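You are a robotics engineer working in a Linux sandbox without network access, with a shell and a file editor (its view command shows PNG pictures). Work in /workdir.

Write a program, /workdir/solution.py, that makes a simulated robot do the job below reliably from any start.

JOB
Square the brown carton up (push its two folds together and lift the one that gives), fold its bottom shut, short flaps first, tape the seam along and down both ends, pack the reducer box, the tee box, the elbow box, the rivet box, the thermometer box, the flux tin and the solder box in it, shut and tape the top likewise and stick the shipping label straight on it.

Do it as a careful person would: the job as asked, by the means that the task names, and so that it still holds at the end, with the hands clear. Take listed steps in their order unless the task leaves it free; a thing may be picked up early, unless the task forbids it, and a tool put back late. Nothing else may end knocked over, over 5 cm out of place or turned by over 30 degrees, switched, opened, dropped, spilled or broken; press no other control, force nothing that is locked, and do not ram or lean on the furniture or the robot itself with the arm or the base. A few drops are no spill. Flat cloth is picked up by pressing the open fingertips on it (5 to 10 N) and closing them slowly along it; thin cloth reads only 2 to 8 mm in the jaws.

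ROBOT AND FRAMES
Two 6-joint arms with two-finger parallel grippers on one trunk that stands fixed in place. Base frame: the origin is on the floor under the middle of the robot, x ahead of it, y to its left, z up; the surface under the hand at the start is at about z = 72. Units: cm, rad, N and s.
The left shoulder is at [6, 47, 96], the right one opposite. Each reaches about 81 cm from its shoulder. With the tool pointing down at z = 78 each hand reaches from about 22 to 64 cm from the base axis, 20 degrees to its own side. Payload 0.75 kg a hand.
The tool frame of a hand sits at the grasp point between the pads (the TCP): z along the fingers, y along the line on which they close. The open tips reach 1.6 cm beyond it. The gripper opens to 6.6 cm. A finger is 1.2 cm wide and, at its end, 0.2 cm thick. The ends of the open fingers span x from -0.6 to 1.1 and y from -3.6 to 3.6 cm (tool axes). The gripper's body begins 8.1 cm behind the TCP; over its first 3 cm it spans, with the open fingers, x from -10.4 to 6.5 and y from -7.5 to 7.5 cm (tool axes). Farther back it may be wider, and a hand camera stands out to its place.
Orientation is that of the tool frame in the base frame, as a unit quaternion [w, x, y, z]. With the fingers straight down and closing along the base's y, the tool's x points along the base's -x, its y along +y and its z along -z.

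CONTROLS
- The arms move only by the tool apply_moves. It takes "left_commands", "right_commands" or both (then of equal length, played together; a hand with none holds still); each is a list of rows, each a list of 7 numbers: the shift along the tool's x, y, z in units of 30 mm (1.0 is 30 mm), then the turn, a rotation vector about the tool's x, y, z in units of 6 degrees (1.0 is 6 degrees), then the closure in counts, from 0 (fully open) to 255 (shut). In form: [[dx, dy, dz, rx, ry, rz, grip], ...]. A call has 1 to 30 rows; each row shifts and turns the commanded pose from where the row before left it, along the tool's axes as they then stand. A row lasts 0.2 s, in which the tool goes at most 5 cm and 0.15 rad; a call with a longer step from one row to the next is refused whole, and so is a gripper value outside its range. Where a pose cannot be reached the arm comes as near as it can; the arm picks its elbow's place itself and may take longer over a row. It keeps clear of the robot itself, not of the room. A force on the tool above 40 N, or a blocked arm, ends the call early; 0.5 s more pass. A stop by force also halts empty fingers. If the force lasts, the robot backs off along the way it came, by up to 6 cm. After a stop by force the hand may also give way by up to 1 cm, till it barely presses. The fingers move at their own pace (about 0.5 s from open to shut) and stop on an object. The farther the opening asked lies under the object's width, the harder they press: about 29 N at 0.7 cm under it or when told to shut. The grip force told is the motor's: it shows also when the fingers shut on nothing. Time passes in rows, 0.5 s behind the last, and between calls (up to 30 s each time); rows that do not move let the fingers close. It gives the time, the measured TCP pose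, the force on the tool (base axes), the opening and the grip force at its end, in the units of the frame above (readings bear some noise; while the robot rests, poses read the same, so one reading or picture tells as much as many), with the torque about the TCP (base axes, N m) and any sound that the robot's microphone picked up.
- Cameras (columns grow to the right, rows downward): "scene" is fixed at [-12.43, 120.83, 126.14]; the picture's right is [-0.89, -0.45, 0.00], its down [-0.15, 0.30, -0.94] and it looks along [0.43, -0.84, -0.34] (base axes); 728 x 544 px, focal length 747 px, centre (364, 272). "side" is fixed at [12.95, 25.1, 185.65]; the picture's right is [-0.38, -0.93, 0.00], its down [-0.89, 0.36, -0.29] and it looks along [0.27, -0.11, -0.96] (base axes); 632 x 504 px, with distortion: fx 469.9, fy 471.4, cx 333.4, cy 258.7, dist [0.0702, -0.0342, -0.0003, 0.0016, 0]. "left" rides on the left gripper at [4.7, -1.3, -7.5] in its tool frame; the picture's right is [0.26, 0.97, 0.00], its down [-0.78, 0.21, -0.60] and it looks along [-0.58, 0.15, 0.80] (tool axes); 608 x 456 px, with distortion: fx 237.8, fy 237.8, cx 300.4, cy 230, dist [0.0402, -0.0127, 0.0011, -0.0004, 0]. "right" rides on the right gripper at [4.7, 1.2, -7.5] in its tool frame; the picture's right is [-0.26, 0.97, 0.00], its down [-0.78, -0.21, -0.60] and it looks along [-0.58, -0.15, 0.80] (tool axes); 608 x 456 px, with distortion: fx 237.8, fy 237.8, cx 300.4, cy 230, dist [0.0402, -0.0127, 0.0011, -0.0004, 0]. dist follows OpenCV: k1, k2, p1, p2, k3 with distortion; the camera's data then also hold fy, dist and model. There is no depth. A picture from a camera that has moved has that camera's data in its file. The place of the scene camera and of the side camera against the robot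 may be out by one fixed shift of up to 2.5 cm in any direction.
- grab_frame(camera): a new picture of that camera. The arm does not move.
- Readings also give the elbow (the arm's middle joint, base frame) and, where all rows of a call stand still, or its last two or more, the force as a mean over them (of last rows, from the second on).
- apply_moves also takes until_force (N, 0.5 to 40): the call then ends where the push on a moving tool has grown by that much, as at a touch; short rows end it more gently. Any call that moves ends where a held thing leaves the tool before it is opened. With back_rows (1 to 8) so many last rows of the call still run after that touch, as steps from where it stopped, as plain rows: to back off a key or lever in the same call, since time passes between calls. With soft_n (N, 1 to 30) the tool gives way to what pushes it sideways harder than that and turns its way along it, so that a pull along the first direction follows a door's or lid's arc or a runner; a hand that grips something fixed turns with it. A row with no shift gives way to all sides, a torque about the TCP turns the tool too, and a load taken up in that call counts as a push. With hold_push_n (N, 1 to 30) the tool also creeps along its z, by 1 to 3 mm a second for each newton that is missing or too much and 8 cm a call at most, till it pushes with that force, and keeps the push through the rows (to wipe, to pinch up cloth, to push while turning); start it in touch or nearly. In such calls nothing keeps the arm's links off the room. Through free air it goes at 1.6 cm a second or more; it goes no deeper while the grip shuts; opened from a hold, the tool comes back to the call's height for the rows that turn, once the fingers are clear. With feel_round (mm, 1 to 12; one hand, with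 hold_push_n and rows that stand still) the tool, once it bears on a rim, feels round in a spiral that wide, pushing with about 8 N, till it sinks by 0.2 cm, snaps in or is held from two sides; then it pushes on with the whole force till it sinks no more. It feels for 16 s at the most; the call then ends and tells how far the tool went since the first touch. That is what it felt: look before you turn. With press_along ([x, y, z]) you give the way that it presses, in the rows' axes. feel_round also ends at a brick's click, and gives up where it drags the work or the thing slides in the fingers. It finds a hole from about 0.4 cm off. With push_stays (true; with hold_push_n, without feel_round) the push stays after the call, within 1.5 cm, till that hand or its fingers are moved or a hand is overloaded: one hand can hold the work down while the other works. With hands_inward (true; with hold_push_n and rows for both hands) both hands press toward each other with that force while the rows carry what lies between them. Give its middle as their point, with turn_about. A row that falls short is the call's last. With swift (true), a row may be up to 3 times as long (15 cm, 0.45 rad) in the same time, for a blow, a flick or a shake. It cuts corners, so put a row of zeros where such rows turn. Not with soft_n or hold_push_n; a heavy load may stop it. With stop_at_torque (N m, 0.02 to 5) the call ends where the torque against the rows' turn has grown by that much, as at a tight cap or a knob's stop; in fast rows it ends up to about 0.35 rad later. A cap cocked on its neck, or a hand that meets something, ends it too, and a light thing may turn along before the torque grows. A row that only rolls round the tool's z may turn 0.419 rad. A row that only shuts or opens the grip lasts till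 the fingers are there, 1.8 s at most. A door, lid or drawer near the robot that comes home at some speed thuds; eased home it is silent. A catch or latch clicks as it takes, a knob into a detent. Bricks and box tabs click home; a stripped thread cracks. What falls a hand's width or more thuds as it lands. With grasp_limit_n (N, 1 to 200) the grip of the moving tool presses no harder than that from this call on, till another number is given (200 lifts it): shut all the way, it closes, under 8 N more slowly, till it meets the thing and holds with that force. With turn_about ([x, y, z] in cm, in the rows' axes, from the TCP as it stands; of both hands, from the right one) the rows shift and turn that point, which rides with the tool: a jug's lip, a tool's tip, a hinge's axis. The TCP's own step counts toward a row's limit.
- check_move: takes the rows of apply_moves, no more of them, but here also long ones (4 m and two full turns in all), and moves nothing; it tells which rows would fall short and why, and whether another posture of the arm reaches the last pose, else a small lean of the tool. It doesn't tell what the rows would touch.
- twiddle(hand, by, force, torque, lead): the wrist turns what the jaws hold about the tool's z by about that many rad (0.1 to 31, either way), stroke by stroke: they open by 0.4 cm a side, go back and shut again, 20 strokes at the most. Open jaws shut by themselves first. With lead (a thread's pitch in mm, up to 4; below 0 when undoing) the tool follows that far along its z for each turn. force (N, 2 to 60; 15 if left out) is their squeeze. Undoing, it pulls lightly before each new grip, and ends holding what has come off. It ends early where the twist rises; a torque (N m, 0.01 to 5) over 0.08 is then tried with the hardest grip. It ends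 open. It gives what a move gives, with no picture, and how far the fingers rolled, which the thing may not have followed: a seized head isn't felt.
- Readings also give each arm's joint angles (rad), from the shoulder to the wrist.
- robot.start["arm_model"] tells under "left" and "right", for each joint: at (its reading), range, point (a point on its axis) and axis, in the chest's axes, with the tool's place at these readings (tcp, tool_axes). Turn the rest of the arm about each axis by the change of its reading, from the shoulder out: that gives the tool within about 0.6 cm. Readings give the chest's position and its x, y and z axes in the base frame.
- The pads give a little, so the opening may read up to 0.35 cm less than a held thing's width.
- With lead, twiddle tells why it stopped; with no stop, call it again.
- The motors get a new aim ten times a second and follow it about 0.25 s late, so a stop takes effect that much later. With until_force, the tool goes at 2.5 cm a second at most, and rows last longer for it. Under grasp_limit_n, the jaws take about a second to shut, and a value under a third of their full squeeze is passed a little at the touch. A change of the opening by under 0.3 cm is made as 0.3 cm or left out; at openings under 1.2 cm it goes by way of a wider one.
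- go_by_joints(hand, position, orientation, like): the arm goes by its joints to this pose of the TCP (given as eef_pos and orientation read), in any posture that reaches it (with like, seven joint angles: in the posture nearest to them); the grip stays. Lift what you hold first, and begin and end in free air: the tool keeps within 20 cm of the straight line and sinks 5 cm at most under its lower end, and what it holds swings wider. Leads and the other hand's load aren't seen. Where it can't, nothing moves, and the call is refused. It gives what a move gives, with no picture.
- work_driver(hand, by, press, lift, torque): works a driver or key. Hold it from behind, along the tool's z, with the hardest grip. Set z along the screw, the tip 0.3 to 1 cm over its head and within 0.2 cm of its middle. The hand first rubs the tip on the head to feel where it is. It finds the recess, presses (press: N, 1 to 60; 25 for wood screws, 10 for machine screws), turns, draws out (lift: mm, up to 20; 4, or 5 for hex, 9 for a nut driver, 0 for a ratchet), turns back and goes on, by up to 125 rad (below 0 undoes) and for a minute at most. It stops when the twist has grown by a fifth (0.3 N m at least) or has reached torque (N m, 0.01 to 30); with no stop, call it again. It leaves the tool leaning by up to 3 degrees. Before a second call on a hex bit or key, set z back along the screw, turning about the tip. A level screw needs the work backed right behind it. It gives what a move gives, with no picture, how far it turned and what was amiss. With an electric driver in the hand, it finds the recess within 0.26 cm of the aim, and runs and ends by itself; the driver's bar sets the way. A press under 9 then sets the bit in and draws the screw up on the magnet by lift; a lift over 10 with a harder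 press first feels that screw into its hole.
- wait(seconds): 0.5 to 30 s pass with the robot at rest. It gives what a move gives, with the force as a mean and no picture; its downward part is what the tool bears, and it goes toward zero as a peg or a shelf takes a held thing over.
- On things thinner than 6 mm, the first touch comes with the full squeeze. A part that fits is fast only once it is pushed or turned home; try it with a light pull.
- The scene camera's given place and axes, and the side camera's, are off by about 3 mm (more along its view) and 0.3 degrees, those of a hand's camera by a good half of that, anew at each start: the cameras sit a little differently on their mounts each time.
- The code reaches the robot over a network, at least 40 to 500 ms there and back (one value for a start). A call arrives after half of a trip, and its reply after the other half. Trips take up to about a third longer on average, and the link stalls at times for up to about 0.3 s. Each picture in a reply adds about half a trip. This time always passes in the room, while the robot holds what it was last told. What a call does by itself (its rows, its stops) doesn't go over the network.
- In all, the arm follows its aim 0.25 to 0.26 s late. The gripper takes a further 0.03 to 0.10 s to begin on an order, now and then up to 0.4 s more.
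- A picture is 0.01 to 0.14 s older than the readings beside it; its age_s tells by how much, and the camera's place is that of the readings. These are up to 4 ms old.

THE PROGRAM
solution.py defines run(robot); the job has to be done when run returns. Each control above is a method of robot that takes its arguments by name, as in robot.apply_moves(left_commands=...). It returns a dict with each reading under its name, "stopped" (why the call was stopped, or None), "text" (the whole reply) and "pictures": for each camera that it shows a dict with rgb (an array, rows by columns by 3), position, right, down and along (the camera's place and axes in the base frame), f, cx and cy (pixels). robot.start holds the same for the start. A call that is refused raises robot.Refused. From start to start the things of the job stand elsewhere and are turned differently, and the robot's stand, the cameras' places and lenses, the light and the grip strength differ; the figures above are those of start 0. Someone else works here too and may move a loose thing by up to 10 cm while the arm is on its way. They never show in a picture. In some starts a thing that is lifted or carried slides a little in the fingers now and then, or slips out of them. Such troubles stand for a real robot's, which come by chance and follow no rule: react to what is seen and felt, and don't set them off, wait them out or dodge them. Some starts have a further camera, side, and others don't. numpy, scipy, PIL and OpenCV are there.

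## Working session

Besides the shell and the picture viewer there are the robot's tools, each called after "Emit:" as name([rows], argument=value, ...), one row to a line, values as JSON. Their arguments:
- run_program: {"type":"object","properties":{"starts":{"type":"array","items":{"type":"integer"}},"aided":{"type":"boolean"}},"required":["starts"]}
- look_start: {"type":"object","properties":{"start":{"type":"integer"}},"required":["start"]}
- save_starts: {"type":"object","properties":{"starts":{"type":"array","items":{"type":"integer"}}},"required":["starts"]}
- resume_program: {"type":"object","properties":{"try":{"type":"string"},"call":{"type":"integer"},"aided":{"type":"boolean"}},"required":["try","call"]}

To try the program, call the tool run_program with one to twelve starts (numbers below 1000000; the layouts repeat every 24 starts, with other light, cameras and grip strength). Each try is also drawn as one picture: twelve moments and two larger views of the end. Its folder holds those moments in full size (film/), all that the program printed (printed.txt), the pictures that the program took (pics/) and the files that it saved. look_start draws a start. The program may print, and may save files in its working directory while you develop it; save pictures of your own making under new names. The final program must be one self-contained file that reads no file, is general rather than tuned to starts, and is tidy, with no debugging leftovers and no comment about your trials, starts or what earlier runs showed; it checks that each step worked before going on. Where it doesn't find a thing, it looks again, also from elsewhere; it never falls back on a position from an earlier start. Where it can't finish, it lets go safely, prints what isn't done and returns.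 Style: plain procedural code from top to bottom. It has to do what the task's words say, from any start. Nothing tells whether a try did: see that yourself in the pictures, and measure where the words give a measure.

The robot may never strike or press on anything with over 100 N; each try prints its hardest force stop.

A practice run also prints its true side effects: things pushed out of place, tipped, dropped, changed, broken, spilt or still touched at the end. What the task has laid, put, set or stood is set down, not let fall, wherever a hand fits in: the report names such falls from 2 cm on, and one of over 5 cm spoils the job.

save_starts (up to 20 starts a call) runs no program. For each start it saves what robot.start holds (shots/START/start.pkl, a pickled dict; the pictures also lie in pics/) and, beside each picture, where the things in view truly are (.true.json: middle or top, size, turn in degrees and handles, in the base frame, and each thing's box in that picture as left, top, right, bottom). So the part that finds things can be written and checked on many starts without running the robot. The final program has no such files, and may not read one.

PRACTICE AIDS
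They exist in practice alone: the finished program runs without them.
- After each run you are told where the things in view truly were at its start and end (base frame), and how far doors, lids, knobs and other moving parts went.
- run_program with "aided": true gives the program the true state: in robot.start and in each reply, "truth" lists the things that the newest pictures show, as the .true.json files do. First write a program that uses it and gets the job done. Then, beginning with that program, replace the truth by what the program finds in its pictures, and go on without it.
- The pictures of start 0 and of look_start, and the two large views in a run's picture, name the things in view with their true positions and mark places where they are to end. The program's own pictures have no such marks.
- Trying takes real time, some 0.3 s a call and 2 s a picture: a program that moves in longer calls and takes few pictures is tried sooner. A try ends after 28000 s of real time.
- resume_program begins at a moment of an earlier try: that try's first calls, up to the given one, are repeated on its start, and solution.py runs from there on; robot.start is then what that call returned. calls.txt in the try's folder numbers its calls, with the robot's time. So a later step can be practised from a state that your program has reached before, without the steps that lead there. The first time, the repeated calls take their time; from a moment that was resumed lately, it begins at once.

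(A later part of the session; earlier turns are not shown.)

```bash
cd /workdir; cat dev/lib1.py
```

```text
import numpy as np, cv2, time, pickle
from scipy.spatial.transform import Rotation as Rot
np.set_printoptions(precision=2, suppress=True, linewidth=160)
def A(*a): return np.array(a,float)
def q2R(q): return Rot.from_quat([q[1],q[2],q[3],q[0]]).as_matrix()
def R2q(R):
    q=Rot.from_matrix(R).as_quat(); return [float(q[3]),float(q[0]),float(q[1]),float(q[2])]
def rot(ax,deg): return Rot.from_euler(ax,deg,degrees=True).as_matrix()
def rv(v): return Rot.from_rotvec(v).as_matrix()
def logR(R): return Rot.from_matrix(R).as_rotvec()
def unit(v): v=np.array(v,float); return v/np.linalg.norm(v)
def frame(z,y):
    z=unit(z); y=np.array(y,float); y=unit(y-z*(y@z)); return np.column_stack([np.cross(y,z),y,z])
DOWN=np.diag([-1.,1,-1])
SH={'left':A(6,47,96),'right':A(6,-47,96)}
L1=np.hypot(30,5.955); A1=np.arctan2(5.955,30); L2=30.0; L3=19.97
LO=A(-3.054,-1.815,0.035,-3.054,-1.8326,-3.054); HI=A(3.054,1.2217,3.1067,3.054,2.199,3.054)
GIVE=np.radians(A(.78,.2,.17,2,.33,2.5))
def Rz(a): c,s=np.cos(a),np.sin(a); return np.array([[c,-s,0],[s,c,0],[0,0,1]])
def Ry(a): c,s=np.cos(a),np.sin(a); return np.array([[c,0,s],[0,1,0],[-s,0,c]])
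def fk(h,q,full=False):
    s=1 if h=='right' else -1
    B=Rz(s*q[0]); e=SH[h]+B@Ry(q[1]+A1)@A(0,0,L1)
    F=B@Ry(q[1]+q[2]); w=e+F@A(0,0,L2)
    R=F@Rz(s*q[3])@Ry(q[4])@Rz(s*q[5])
    return (w+R@A(0,0,L3),R,e,w) if full else (w+R@A(0,0,L3),R)
def ik(h,p,R,near=None):
    s=1 if h=='right' else -1
    w=p-L3*R[:,2]-SH[h]; d=np.linalg.norm(w)
    if d>L1+L2-1e-6: return None
    az=np.arctan2(w[1],w[0]); ph=np.arctan2(np.hypot(w[0],w[1]),w[2])
    a=ph-np.arccos((L1*L1+d*d-L2*L2)/(2*L1*d)); b=ph+np.arccos((L2*L2+d*d-L1*L1)/(2*L2*d))
    M=(Rz(az)@Ry(b)).T@R
    out=[]
    for sg in (1,-1):
        q5=sg*np.arccos(np.clip(M[2,2],-1,1)); q4=np.arctan2(sg*M[1,2],sg*M[0,2]); q6=np.arctan2(sg*M[2,1],-sg*M[2,0])
        out.append(A(s*az,a-A1,b-a+A1,s*q4,q5,s*q6))
    if near is None: return out[0]
    return min(out,key=lambda q:np.abs(q-near).sum())
def q6(r,h): return np.delete(np.array(r[h+'_joint angles']),2)
class S: pass
OFFS={8:([-1.2,-.76,.7,4.08,-1.45,2.02],[-.99,-.53,.65,4.11,-1.88,-.7]),11:([-.6,.75,-1.27,1.24,2.47,2.47],[.33,.35,.75,.27,-2.7,-.17])}
def init(robot,start=None):
    S.robot=robot; S.r=robot.start; S.cmd={}; S.q={}; S.grip={}; S.log=[]; S.obst={}; S.push={}; S.rec=[]; S.n=0; S.T={}; S.pics={}; S.fresh=[]; S.sent={}; S.sgn={h:np.zeros(6) for h in SH}; S.bias={h:np.zeros(6) for h in SH}
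    S.off={h:np.radians(OFFS[start][i]) if start is not None else np.zeros(6) for i,h in enumerate(SH)}
    for h in SH:
        sync(h); S.grip[h]=0 if S.r[h+'_opening']>6.4 else (255 if S.r[h+'_grasp_force']>5 or S.r[h+'_opening']<0.1 else gcount(S.r[h+'_opening']))
    upd(robot.start)
def gcount(w): return float(np.clip(255*(1-w/6.6),0,255))
def upd(g):
    for t in g.get('truth') or []: S.T[t['name'].replace('brown carton ','')]=t
def meas(h): return fk(h,q6(S.r,h)+S.off[h])
def sync(h): S.push[h]=np.zeros(6); S.cmd[h]=meas(h); S.q[h]=q6(S.r,h)+S.off[h]; S.sent[h]=fk(h,q6(S.r,h))
def lead(h,q,sgn):
    T=4.4*np.hypot(*(fk(h,q,True)[3]-SH[h])[:2])/42
    return np.radians(A(.12,.15+.09*T,.47,.2,.25,.12)*sgn-A(0,.1*T,0,0,0,0))
def force(h): return np.array(S.r[h+'_wrist_force'])
def note(*a):
    with open('log.txt','a') as f: print(*a,file=f)
def show(tag,*hs):
    s=f"[{S.n} {S.r['clock']:.0f}] {tag}"
    for h in hs:
        p,R=meas(h); s+=f" {h[0]} p{p.round(1)} d{(p-S.cmd[h][0]).round(1)} a{np.degrees(np.linalg.norm(logR(R@S.cmd[h][1].T))):.0f} F{force(h).round(0)} o{S.r[h+'_opening']:.1f} q{q6(S.r,h).round(1)}"
    if S.r['stopped']: s+=' STOP '+S.r['stopped'][11:80]
    if 'short' in S.r['text']: s+=' SHORT '+[l for l in S.r['text'].split('\n') if 'short' in l][0][55:170]
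    for l in S.r['text'].split('\n'):
        if 'sound' in l or 'heard' in l: s+=' '+l
    note(' '.join(s.split()).replace('[ ','['))
def solve(h,p,R,near):
    for k in range(40):
        q=ik(h,p,R,near)
        if q is not None: break
        p=p+0.3*unit(SH[h]-(p-L3*R[:,2]))
    if k: note('   beyond reach',h,p.round(1),k*0.3)
    alt=q.copy(); alt[3]+=np.pi; alt[4]*=-1; alt[5]+=np.pi
    for c in (q,alt):
        for j in (3,5): c[j]+=2*np.pi*np.round((near[j]-c[j])/(2*np.pi))
    q=min(q,alt,key=lambda c:np.abs(c-near).sum())
    if (q-S.off[h]<LO).any() or (q-S.off[h]>HI).any(): note('   limit',h,q)
    return q
def play(tr,tag='',free=False,**kw):
    """tr: hand -> list of (q,grip), one per row; q true joint angles"""
    n=max(len(v) for v in tr.values())
    for h,v in tr.items():
        w=min((clear(h,*fk(h,q),6.6*(1-g/255))+(i,) for i,(q,g,f) in enumerate(v)))
        if w[0]<0.3: note(f'   CLEAR {h} {w[0]:.1f} {w[1]} row {w[2]}')
        if getattr(S,'P',None) is not None:
            w=min(bclear(h,*fk(h,q),S.P)+(i,) for i,(q,g,f) in enumerate(v))
            if w[0]<0.4: note(f'   BOXCLEAR {tag} {h} {w}')
    w=min(hclear(*[fk(h,tr[h][min(i,len(tr[h])-1)][0] if h in tr else S.q[h]) for h in SH])+(i,) for i in range(n))
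    if w[0]<1: note(f'   HANDCLEAR {tag} {w}')
    for i0 in range(0,n,30):
        args={}; sent={}
        for h,v in tr.items():
            v=(v+[v[-1]]*n)[:n][i0:i0+30]; sent[h]=[S.sent[h]]; rows=[]
            for q,g,f in v:
                S.sgn[h]=np.clip(S.sgn[h]+(q-S.q[h])/0.002,-1,1); S.q[h]=q; S.grip[h]=g
                p0,R0=sent[h][-1]; S.push[h]=f; p,R=fk(h,np.clip(q-S.off[h]-S.bias[h]+lead(h,q,S.sgn[h])+(GIVE*(jac(h,q).T@f) if f.any() else 0),LO+0.004,HI-0.004))
                d=R0.T@(p-p0); w=logR(R0.T@R); d*=min(1,4.95/(np.linalg.norm(d)+1e-9)); w*=min(1,0.149/(np.linalg.norm(w)+1e-9))
                rows.append([*map(float,d/3),*map(float,np.degrees(w)/6),float(g)]); sent[h].append((p0+R0@d,R0@rv(w)))
            args[h+'_commands']=rows; S.sent[h]=sent[h][-1]; S.cmd[h]=fk(h,S.q[h])
        S.r=S.robot.apply_moves(**args,**kw); S.n+=1
        why=S.r['stopped'] or ''
        if not why:
            for h in tr: S.rec.append((h,ik(h,*S.sent[h],q6(S.r,h)),q6(S.r,h),force(h),np.array(S.r[h+'_wrist_torque'])))
        for h in tr:
            if why or h+' hand out of reach' in S.r['text']: sync(h)
            if "row's line" in why:
                k=min(int(why.split('row ')[1].split()[0]),len(sent[h])-1); (a,_),(b,R)=sent[h][k-1],sent[h][k]
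                if np.linalg.norm(b-a)>1e-3: u=unit(b-a); S.sent[h]=(a+u*((S.sent[h][0]-a)@u),R)
        show(tag,*tr)
        if 'SHORT' in open('log.txt').read().split('\n')[-2]:
            for h in tr: sync(h)
        if why: return False
    if free:
        for h in tr: S.bias[h]+=0.6*np.clip(q6(S.r,h)+S.off[h]-S.q[h],-0.02,0.02)*A(1,1,1,0.3,1,0.3)
    return True
def go(tag='',step=4.0,ang=0.125,n=None,hold=0,kw={},joint=False,free=False,**way):
    """way: hand -> list of (p,R[,grip]) waypoints (same count for both hands)"""
    tr={h:[] for h in way}; cur={h:(*S.cmd[h],S.grip[h],S.push[h]) for h in way}; qc={h:S.q[h] for h in way}
    way={h:(v if isinstance(v,list) else [v]) for h,v in way.items()}
    for k in range(max(len(v) for v in way.values())):
        nx={}
        for h,v in way.items():
            w=v[min(k,len(v)-1)]
            nx[h]=(cur[h][0] if w[0] is None else np.array(w[0],float),cur[h][1] if len(w)<2 or w[1] is None else w[1],w[2] if len(w)>2 and w[2] is not None else cur[h][2],np.r_[w[3],np.zeros(6)][:6] if len(w)>3 else np.zeros(6))
        if joint:
            qt={h:(joint[h] if isinstance(joint,dict) and h in joint else ik(h,*nx[h][:2],qc[h]*A(1,1,1,0.5,3,0.5))) for h in way}; m=1
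            for h in way:
                if qt[h][4]*qc[h][4]<0: hop(h,qt[h]); qc[h]=qt[h]
            for h in way:
                F=[fk(h,qc[h]+(qt[h]-qc[h])*s) for s in np.linspace(0,1,21)]
                m=max(m,*[int(np.ceil(20*max(np.linalg.norm(b[0]-a[0])/step,np.linalg.norm(logR(a[1].T@b[1]))/ang))) for a,b in zip(F,F[1:])],int(np.abs(qt[h]-qc[h]).max()/0.16))
            for h in way:
                tr[h]+=[(qc[h]+(qt[h]-qc[h])*i/m,nx[h][2],nx[h][3]) for i in range(1,m+1)]; qc[h]=qt[h]
        else:
            m=n or max(1,*[int(np.ceil(max(np.linalg.norm(nx[h][3]-cur[h][3])/3,np.linalg.norm(nx[h][0]-cur[h][0])/step,np.linalg.norm(logR(cur[h][1].T@nx[h][1]))/ang))) for h in way])
            for h in way:
                d=logR(cur[h][1].T@nx[h][1])
                for i in range(1,m+1):
                    qc[h]=solve(h,cur[h][0]+(nx[h][0]-cur[h][0])*i/m,cur[h][1]@rv(d*i/m),qc[h]); tr[h].append((qc[h],nx[h][2],cur[h][3]+(nx[h][3]-cur[h][3])*i/m))
        cur=nx
    for h in tr: tr[h]+=[tr[h][-1]]*hold
    return play(tr,tag,free,**kw)
def settle(*hs,tol=0.2):
    for it in range(2):
        bad=[h for h in hs if np.linalg.norm(meas(h)[0]-S.cmd[h][0])>tol]
        if not bad: break
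        for h in bad:
            e=S.q[h]-q6(S.r,h)-S.off[h]; S.sgn[h]=np.where(np.abs(e)>0.002,np.sign(e),S.sgn[h])
        play({h:[(S.q[h],S.grip[h],S.push[h])]*2 for h in bad},'settle',True)
def snap(*cams):
    for c in cams:
        g=S.robot.grab_frame(camera=c); S.n+=1; upd(g); S.pics[c]=g['pictures'][c]; S.fresh=[t['name'].replace('brown carton ','') for t in g.get('truth') or []]
    return S.pics[cams[-1]]
def state():
    s=''
    for k in S.fresh:
        t=S.T[k]
        if 'now' in t: s+=f" {k.replace(' flap','').replace('bottom','b').replace('top','t')}={t['now']:.0f}"
        if k in('brown carton','red tape gun'): s+=f" {k}:{t['centre']} y{t['yaw']} t{t.get('tilt')} {t['size']}"
    note('   truth',s)
def hand(az,tilt,roll=0):
    """tool leaning by tilt from straight down toward azimuth az; roll 0: camera mount on the leading side"""
    return rot('z',az)@rot('y',-tilt)@DOWN@rot('z',roll)
def tip(p,R): return np.array(p,float)-1.6*R[:,2]
Z=A(0,0,1)
def keep(*cams):
    snap(*cams)
    S.log.append(dict(n=S.n,r={k:v for k,v in S.r.items() if k not in('pictures','truth')},cmd=dict(S.cmd),pics={c:S.pics[c] for c in cams},T={k:S.T[k] for k in S.fresh}))
def dump(): pickle.dump(S.log,open('keep.pkl','wb')); pickle.dump(S.rec,open('rec.pkl','wb'))

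def ck(name):
    note('CHECKPOINT',name,'call',S.n)
    pickle.dump({k:v for k,v in vars(S).items() if k[0]!='_' and k not in('robot','r','log','pics','rec')},open(f'ck_{name}.pkl','wb'))
def resume(robot,run,name):
    init(robot)
    for k,v in pickle.load(open(f'/workdir/runs/{run}/ck_{name}.pkl','rb')).items(): setattr(S,k,v)
    S.push={h:np.r_[f,np.zeros(6)][:6] for h,f in S.push.items()}
def jac(h,q):
    p,R=fk(h,q); J=np.zeros((6,6))
    for j in range(6):
        p2,R2=fk(h,q+1e-5*np.eye(6)[j]); J[:3,j]=(p2-p)/1e-3; J[3:,j]=logR(R2@R.T)/1e-5
    return J

def grid(*ax): return np.stack(np.meshgrid(*ax,indexing='ij'),-1).reshape(-1,3)
def handpts(h,w):
    P=[(a*(0.6+0.36*min(s,6)),b*(w/2+c*(0.2+0.4*min(s,6))),1.6-s) for s in (0,1,2,3,4,5,6,8) for a in(-1,1) for b in(-1,1) for c in(0,1)]
    cy=1.2 if h=='right' else -1.3
    return np.vstack([P,grid([-2.3,2.3],np.linspace(-7.5,7.5,7),[-8.1,-10.5]),grid([-2.5,2.5],[-3,3],[-12,-15,-18,-21]),
        grid([4.4,6.6],[cy-1,cy+1],[-7,-9]),grid([-6,-8.5,-10.8],[-2.2,2.2],[-10.3,-13.5])])
def boxdist(P,b):
    c,R,s=b; d=np.abs((P-c)@R)-np.array(s)/2
    return np.linalg.norm(np.maximum(d,0),axis=1)+np.minimum(d.max(1),0)
def clear(h,p,R,w,obst=None):
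    P=handpts(h,w)@R.T+p
    return min([(P[64:,2].min()-72,'table')]+[(boxdist(P,b).min(),k) for k,b in (obst or S.obst).items()])
ITEMS=['reducer box','tee box','elbow box','rivet box','thermometer box','flux tin','solder box']
def obstacles():
    for k in ITEMS+['order board','tape board']:
        if k in S.T: t=S.T[k]; S.obst[k]=(A(*t['centre']),rot('z',t['yaw']),t['size'])
    if 'red tape gun' in S.T:
        t=S.T['red tape gun']; R=rot('z',t['yaw']); c=A(*t['centre'])
        S.obst['roll']=(c+R@A(1.5,1,0),R,(9.5,10.5,5.8)); S.obst['handle']=(c+R@A(-9.4,-1.8,0),R,(12,3.4,3.4))
    if S.r["right_grasp_force"]>5 and S.r["right_opening"]>1.5: S.obst.pop("roll",0); S.obst.pop("handle",0)
    S.obst["platform"]=(A(-10,0,73),np.eye(3),(54,130,20))
def cart():
    c=S.T['brown carton']; C=A(*c['centre']); C[2]=72; ex=rot('z',c['yaw'])@A(1,0,0)
    return C,ex,np.cross(Z,ex),c['yaw']
def at(p,R,g=None,f=(0,0,0)): return (tip(p,R),R,g,f)
def edge(p,R,g=None,f=(0,0,0)): return (np.array(p,float)-R@A(-0.6,0,1.6),R,g,f)

def branches(h,poses):
    """joint paths of both wrist postures along the poses, each with its margin (rad) to limits and singularity"""
    out=[]; P=[poses[0][:2]]
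    for a,b in zip(poses,poses[1:]):
        d=logR(a[1].T@b[1]); m=int(max(np.linalg.norm(d)/0.15,np.linalg.norm(b[0]-a[0])/3))+1
        P+=[(a[0]+(b[0]-a[0])*i/m,a[1]@rv(d*i/m)) for i in range(1,m+1)]
    q0=ik(h,*P[0])
    if q0 is None: return [(-9,None)]
    for fl in (0,1):
        q=q0.copy()
        if fl: q[3]-=np.pi*np.sign(q[3]); q[4]*=-1; q[5]-=np.pi*np.sign(q[5])
        Q=[q]
        for p,R in P[1:]:
            q=ik(h,p,R,Q[-1])
            if q is None: return [(-9,None)]
            alt=q.copy(); alt[3]+=np.pi; alt[4]*=-1; alt[5]+=np.pi
            for c in (q,alt):
                for j in (3,5): c[j]+=2*np.pi*np.round((Q[-1][j]-c[j])/(2*np.pi))
            Q.append(min(q,alt,key=lambda c:np.abs(c-Q[-1]).sum()))
        Q=np.array(Q); Qr=Q-S.off[h]
        out.append((min((Qr-LO).min(),(HI-Qr).min(),np.abs(Q[:,4]).min()*1.5),Q))
    return sorted(out,key=lambda o:-o[0])

ROLLER=A(14.2,-5.1,0); GRIPAT=A(-5.8,-1.8,-0.8)
def gunpose(p,az,beta):
    """gun frame (origin, axes u v n) with the roller axis at p, travelling toward azimuth az, handle raised by beta"""
    X=rot('z',az)@A(1,0,0); b=np.radians(beta); u=-X*np.cos(b)-Z*np.sin(b); v=-X*np.sin(b)+Z*np.cos(b)
    G=np.column_stack([u,v,np.cross(u,v)]); return np.array(p,float)-G@ROLLER,G
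def inhand(tau=56):
    t=np.radians(tau); u=A(-np.cos(t),0,np.sin(t)); v=A(0,1,0); return np.column_stack([u,v,np.cross(u,v)])
GUNC=A(-4.65,1.6,5.0)
def gunhand(p,az,beta):
    o,G=gunpose(p,az,beta); R=G@inhand().T; return o-R@GUNC,R
def gstate():
    t=S.T['red tape gun']; p,R=meas('right'); note('   gun',{k:v for k,v in t.items() if k in('centre','yaw','tilt')},'in hand',(R.T@(A(*t['centre'])-p)).round(1),(R.T@(A(*t['handles'][0])-p)).round(1),[k for k in S.fresh if 'tape' in k])
def boxpose():
    """centre of the tube and its axes (long, toward the top, toward the back wall)"""
    c=S.T['brown carton']; C=A(*c['centre']); ex=rot('z',c['yaw'])@A(1,0,0); d=A(*S.T['inside']['centre' if 'centre' in S.T['inside'] else 'top'])-C
    d-=ex*(d@ex); n=rv(-ex*np.arctan2(4.4,8.6))@unit(d)
    return C+8.675*n,np.column_stack([ex,np.cross(n,ex),n])
def wallhand(inward,w,gam=50):
    """tool whose fingertips' line lies in a wall; w: the way the fingers point within the wall"""
    g=np.radians(gam); return frame(np.sin(g)*inward+np.cos(g)*w,np.cross(inward,w))
def plan(**paths):
    """paths: hand -> poses; picks the wrist posture with most room and gives its first joint angles"""
    out={}
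    for h,P in paths.items():
        b=branches(h,P); note('   plan',h,[round(x[0],2) for x in b])
        good=[x for x in b if x[0]>min(0.25,b[0][0]-1e-9)]
        out[h]=min(good,key=lambda x:np.abs(x[1][0]-S.q[h]).sum()+3*(x[1][0][4]*S.q[h][4]<0))[1][0]
    return out
def again(robot,start,n):
    init(robot,start); S.n=n; snap('side'); obstacles()
def boxpose():
    """centre of the tube and its axes (long, toward the top, toward the back wall)"""
    c=S.T['brown carton']; C=A(*c['centre']); ex=rot('z',c['yaw'])@A(1,0,0)
    if 'back wall' in S.fresh: O=(C+A(*S.T['back wall']['centre']))/2
    elif 'left wall' in S.fresh: O=A(*S.T['left wall']['centre'])+12.175*ex
    else: O=A(*S.T['right wall']['centre'])-12.175*ex
    d=O-C; n=unit(d-ex*(d@ex))
    return O,np.column_stack([ex,np.cross(n,ex),n])

class Box:
    """O: middle of the upper hinge plane; X along the seam toward the left hand's end; Y toward the back flap"""
    def __init__(b,O,az): b.O=np.array(O,float); b.az=az; b.X=rot('z',az)@A(1,0,0); b.Y=np.cross(b.X,Z)
    def p(b,x,y,z): return b.O+x*b.X+y*b.Y+z*Z
    def pts(b,left=0,right=0,back=0,front=0):
        P=[]
        for s,a,half,off,U,V in((1,left,8.2,12,b.X,b.Y),(-1,right,8.2,12,b.X,b.Y),(1,back,11.7,8.5,b.Y,b.X),(-1,front,11.7,8.5,b.Y,b.X)):
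            t=np.radians(a)
            for v in np.linspace(-half,half,25):
                P+=[b.O+s*U*(off+0.17-r*np.sin(t))+v*V+r*np.cos(t)*Z for r in (0,2,4,6,7,8,8.5)]+[b.O+s*U*(off+0.35)+v*V-d*Z for d in(2,4,6,8,10)]
        return np.array(P)
def seen():
    O,B=boxpose(); az=S.T['brown carton']['yaw']%180
    return Box(O+5.05*Z,az)
def parts(h):
    cy=1.2 if h=='right' else -1.3
    return dict(rail=((-2.5,-7.5,-10.7),(2.5,7.5,-8.1)),cube=((4.2,cy-1.2,-9.4),(6.6,cy+1.2,-6.8)),link=((2.5,cy-1.2,-10.7),(5.5,cy+1.2,-8.5)),mount=((-10.8,-2.4,-13.8),(-2.5,2.4,-10.2)),body=((-2.8,-3,-22),(2.8,3,-10.5)))
def bclear(h,p,R,P):
    Q=(P-p)@R; out=[]
    for k,(lo,hi) in parts(h).items():
        d=np.maximum(A(*lo)-Q,Q-A(*hi)); out.append((round(float((np.linalg.norm(np.maximum(d,0),axis=1)+np.minimum(d.max(1),0)).min()),1),k))
    return min(out)
def hclear(l,r):
    P=np.vstack([grid(*[np.linspace(a,b,5) for a,b in zip(lo,hi)]) for lo,hi in parts('right').values()]+[handpts('right',3)[:64]])@r[1].T+r[0]
    return bclear('left',l[0],l[1],P)
def back(w,d,up=0): return (w[0]-d*w[1][:,2]+up*Z,)+tuple(w[1:3])

def hop(h,q):
    qr=np.clip(q-S.off[h]-S.bias[h],LO+0.004,HI-0.004); p,R=fk(h,qr)
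    S.r=S.robot.go_by_joints(hand=h,position=[float(v) for v in p],orientation=R2q(R),like=[float(v) for v in np.insert(qr,2,0)]); S.n+=1
    S.q[h]=q; S.cmd[h]=fk(h,q); S.sent[h]=(p,R); S.push[h]=np.zeros(6); show('hop',h)
def crease(a,r,m=27,rest=0):
    """force (N) that holds a flap at angle a at r cm from its hinge"""
    top=(rest+4.9)/0.573
    return m/r*np.clip((a-rest)/(top-rest),0,1)*np.interp(a,[90,120],[1,0.6])
DRY=False
def need(ok,msg):
    if not ok and not DRY: note('ABORT',msg); raise SystemExit
def now(k): return S.T[k]['now']
def onflap(b,U,off,a,r,d=0):
    """point on a flap's outer face (hinge at off along U) and the face's normal"""
    t=np.radians(a); N=U*np.cos(t)+Z*np.sin(t)
    return b.O+off*U+r*(Z*np.cos(t)-U*np.sin(t))+(0.35+d)*N,N
def shortflap(b,s,a,r=5.5,d=0,rest=0,y=0):
    p,N=onflap(b,s*b.X,12,a,r,d+0.15)
    return at(p-0.35*Z+y*b.Y,hand(b.az+90+90*s,np.interp(a,[0,60,130],[32,22,10]))@rot('z',-90*(s>0)),255,-N*crease(a,r,27,rest)*(d<=0))
def fork(b,a,phi,w,r=5.5,d=0,y=3.4,rest=0):
    p,N=onflap(b,-b.X,12,a,r,d+0.15); T=rv(np.cross(b.Y,Z)*np.radians(phi))
    return at(p-0.35*Z+(8.5-y)*b.Y+T@b.Y*w/2,T@hand(b.az,15),gcount(w),-N*crease(a,r,27,rest)*(d<=0))
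def takeover(b,a,r=7,d=0):
    p,N=onflap(b,b.Y,8.5,a,r,d+0.35)
    return at(p+6.5*b.X,hand(b.az+180,25)@rot('z',-90),255,-N*crease(a,r,38)*(d<=0))
def pinch(b,z,w,f=0): return at(b.p(-7,-8.67,z),hand(b.az,20),gcount(w),-f*Z)
def backflap(b,a,r,d=0,f=0):
    p,N=onflap(b,b.Y,8.5,a,r,d)
    return edge(p+7.5*b.X-3.4*(rot('z',35)@b.X),hand(b.az+125,35),0,-N*(f+crease(a,r,38,46))*(d<=0))
def frontflap(b,a,r=6.7,d=0,f=0):
    p,N=onflap(b,-b.Y,8.5,a,r,d)
    return edge(p-4*b.X,hand(b.az-80,np.interp(a,[0,90],[35,25])),255,-N*(f+crease(a,r,38))*(d<=0))
def anchor(b,z,d=0,f=0,w=6.6):
    R=hand(b.az+180,15)@rot('z',-90)
    return at(b.p(12.35+d-w/2*np.cos(np.radians(15)),-1.5,z-w/2*np.sin(np.radians(15))),R,gcount(w),-f*Z)

def hinge(b,a,r,w,y=0,f=0,lean=15,x=-7):
    T=rv(np.cross(b.Y,Z)*np.radians(a))
    return at(b.p(x,8.5,0)+T@((0.17-y)*b.Y+r*Z),T@hand(b.az,lean),gcount(w),-f*Z)
def sideanchor(b,z,d=0,f=0,w=6.6,x=1):
    R=hand(b.az+90,15)@rot('z',-90)
    return at(b.p(x,8.85+d-w/2*np.cos(np.radians(15)),z-w/2*np.sin(np.radians(15))),R,gcount(w),-f*Z)
def frontflap(b,a,r=6.7,d=0,f=0,x=0):
    p,N=onflap(b,-b.Y,8.5,a,r,d)
    return edge(p+x*b.X,hand(b.az-90,np.interp(a,[0,90],[35,25])),255,-N*(f+crease(a,r,38))*(d<=0))
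INH=inhand(0).T@rot('z',180)
def grip(o,G,g=255,f=(0,0,0)): return (o+G@GRIPAT,G@INH,g,f)
RIM=np.array([ROLLER+A(1.15*np.cos(t),1.15*np.sin(t),n) for t in np.linspace(0,2*np.pi,16) for n in(-2.9,2.7)])
def rollover(o0,G0,s,beta=40,turn=-15,up=0):
    yaw=np.degrees(np.arctan2(G0[1,0],G0[0,0])); G1=gunpose(Z,yaw+180+turn,beta)[1]
    G=G0@rv(s*logR(G0.T@G1)); c=ROLLER+A(0,0,-2.9); o=o0+G0@c-G@c
    o[2]=o0[2]-2.9-(RIM@G.T)[:,2].min()+up
    return o,G
def bothflaps(b,z,w,f=0,x=7.5,a=35,t=35): return edge(b.p(x,0,z),hand(b.az+90+a,t)if a else hand(b.az+180,t),gcount(w),-f*Z)
def rollover(o0,G0,s,beta=40,turn=-30,up=0):
    G=rot('z',turn*max(0,s-0.12)/0.88)@G0@rot('y',beta*max(0,s-0.12)/0.88)@rot('x',90*s); c=ROLLER+A(0,0,-2.9); o=o0+G0@c-G@c
    o[2]=o0[2]-2.9-(RIM@G.T)[:,2].min()+up
    return o,G
def holdgun():
    if DRY: S.gc=A(5.7,-1.9,-0.5); S.gR=INH.T@rot('y',6); return
    snap('right'); t=S.T['red tape gun']; p,R=meas('right'); c=R.T@(A(*t['centre'])-p); d=R.T@(A(*t['centre'])-A(*t['handles'][0]))
    u=unit(d*A(1,0,1)); v=A(0,-1,0); S.gc=c; S.gR=np.column_stack([u,v,np.cross(u,v)]); note('   gun in hand',c.round(1),d.round(1),'roller',(c+S.gR@ROLLER).round(1))
def roller(b,x,z,beta,f=(0,0),y=0):
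    o,G=gunpose(b.p(x,y,z),b.az,beta); R=G@S.gR.T; p=o-R@S.gc
    F=f[0]*b.X+f[1]*Z
    T=np.cross(b.p(x,y,z)-p,F)
    return (p,R,255,np.r_[F+4*Z,(T+0.6*R[:,2]*(T@R[:,2])+np.cross(o+G@A(1,0,0)-p,4*Z))/100])
def where(b):
    t=S.T['red tape gun']; c=A(*t['centre']); p,R=meas('right'); r=c+R@S.gR@ROLLER-b.O; note('   roller at',A(r@b.X,r@b.Y,r[2]).round(1),[k for k in S.fresh if 'tape' in k])
```

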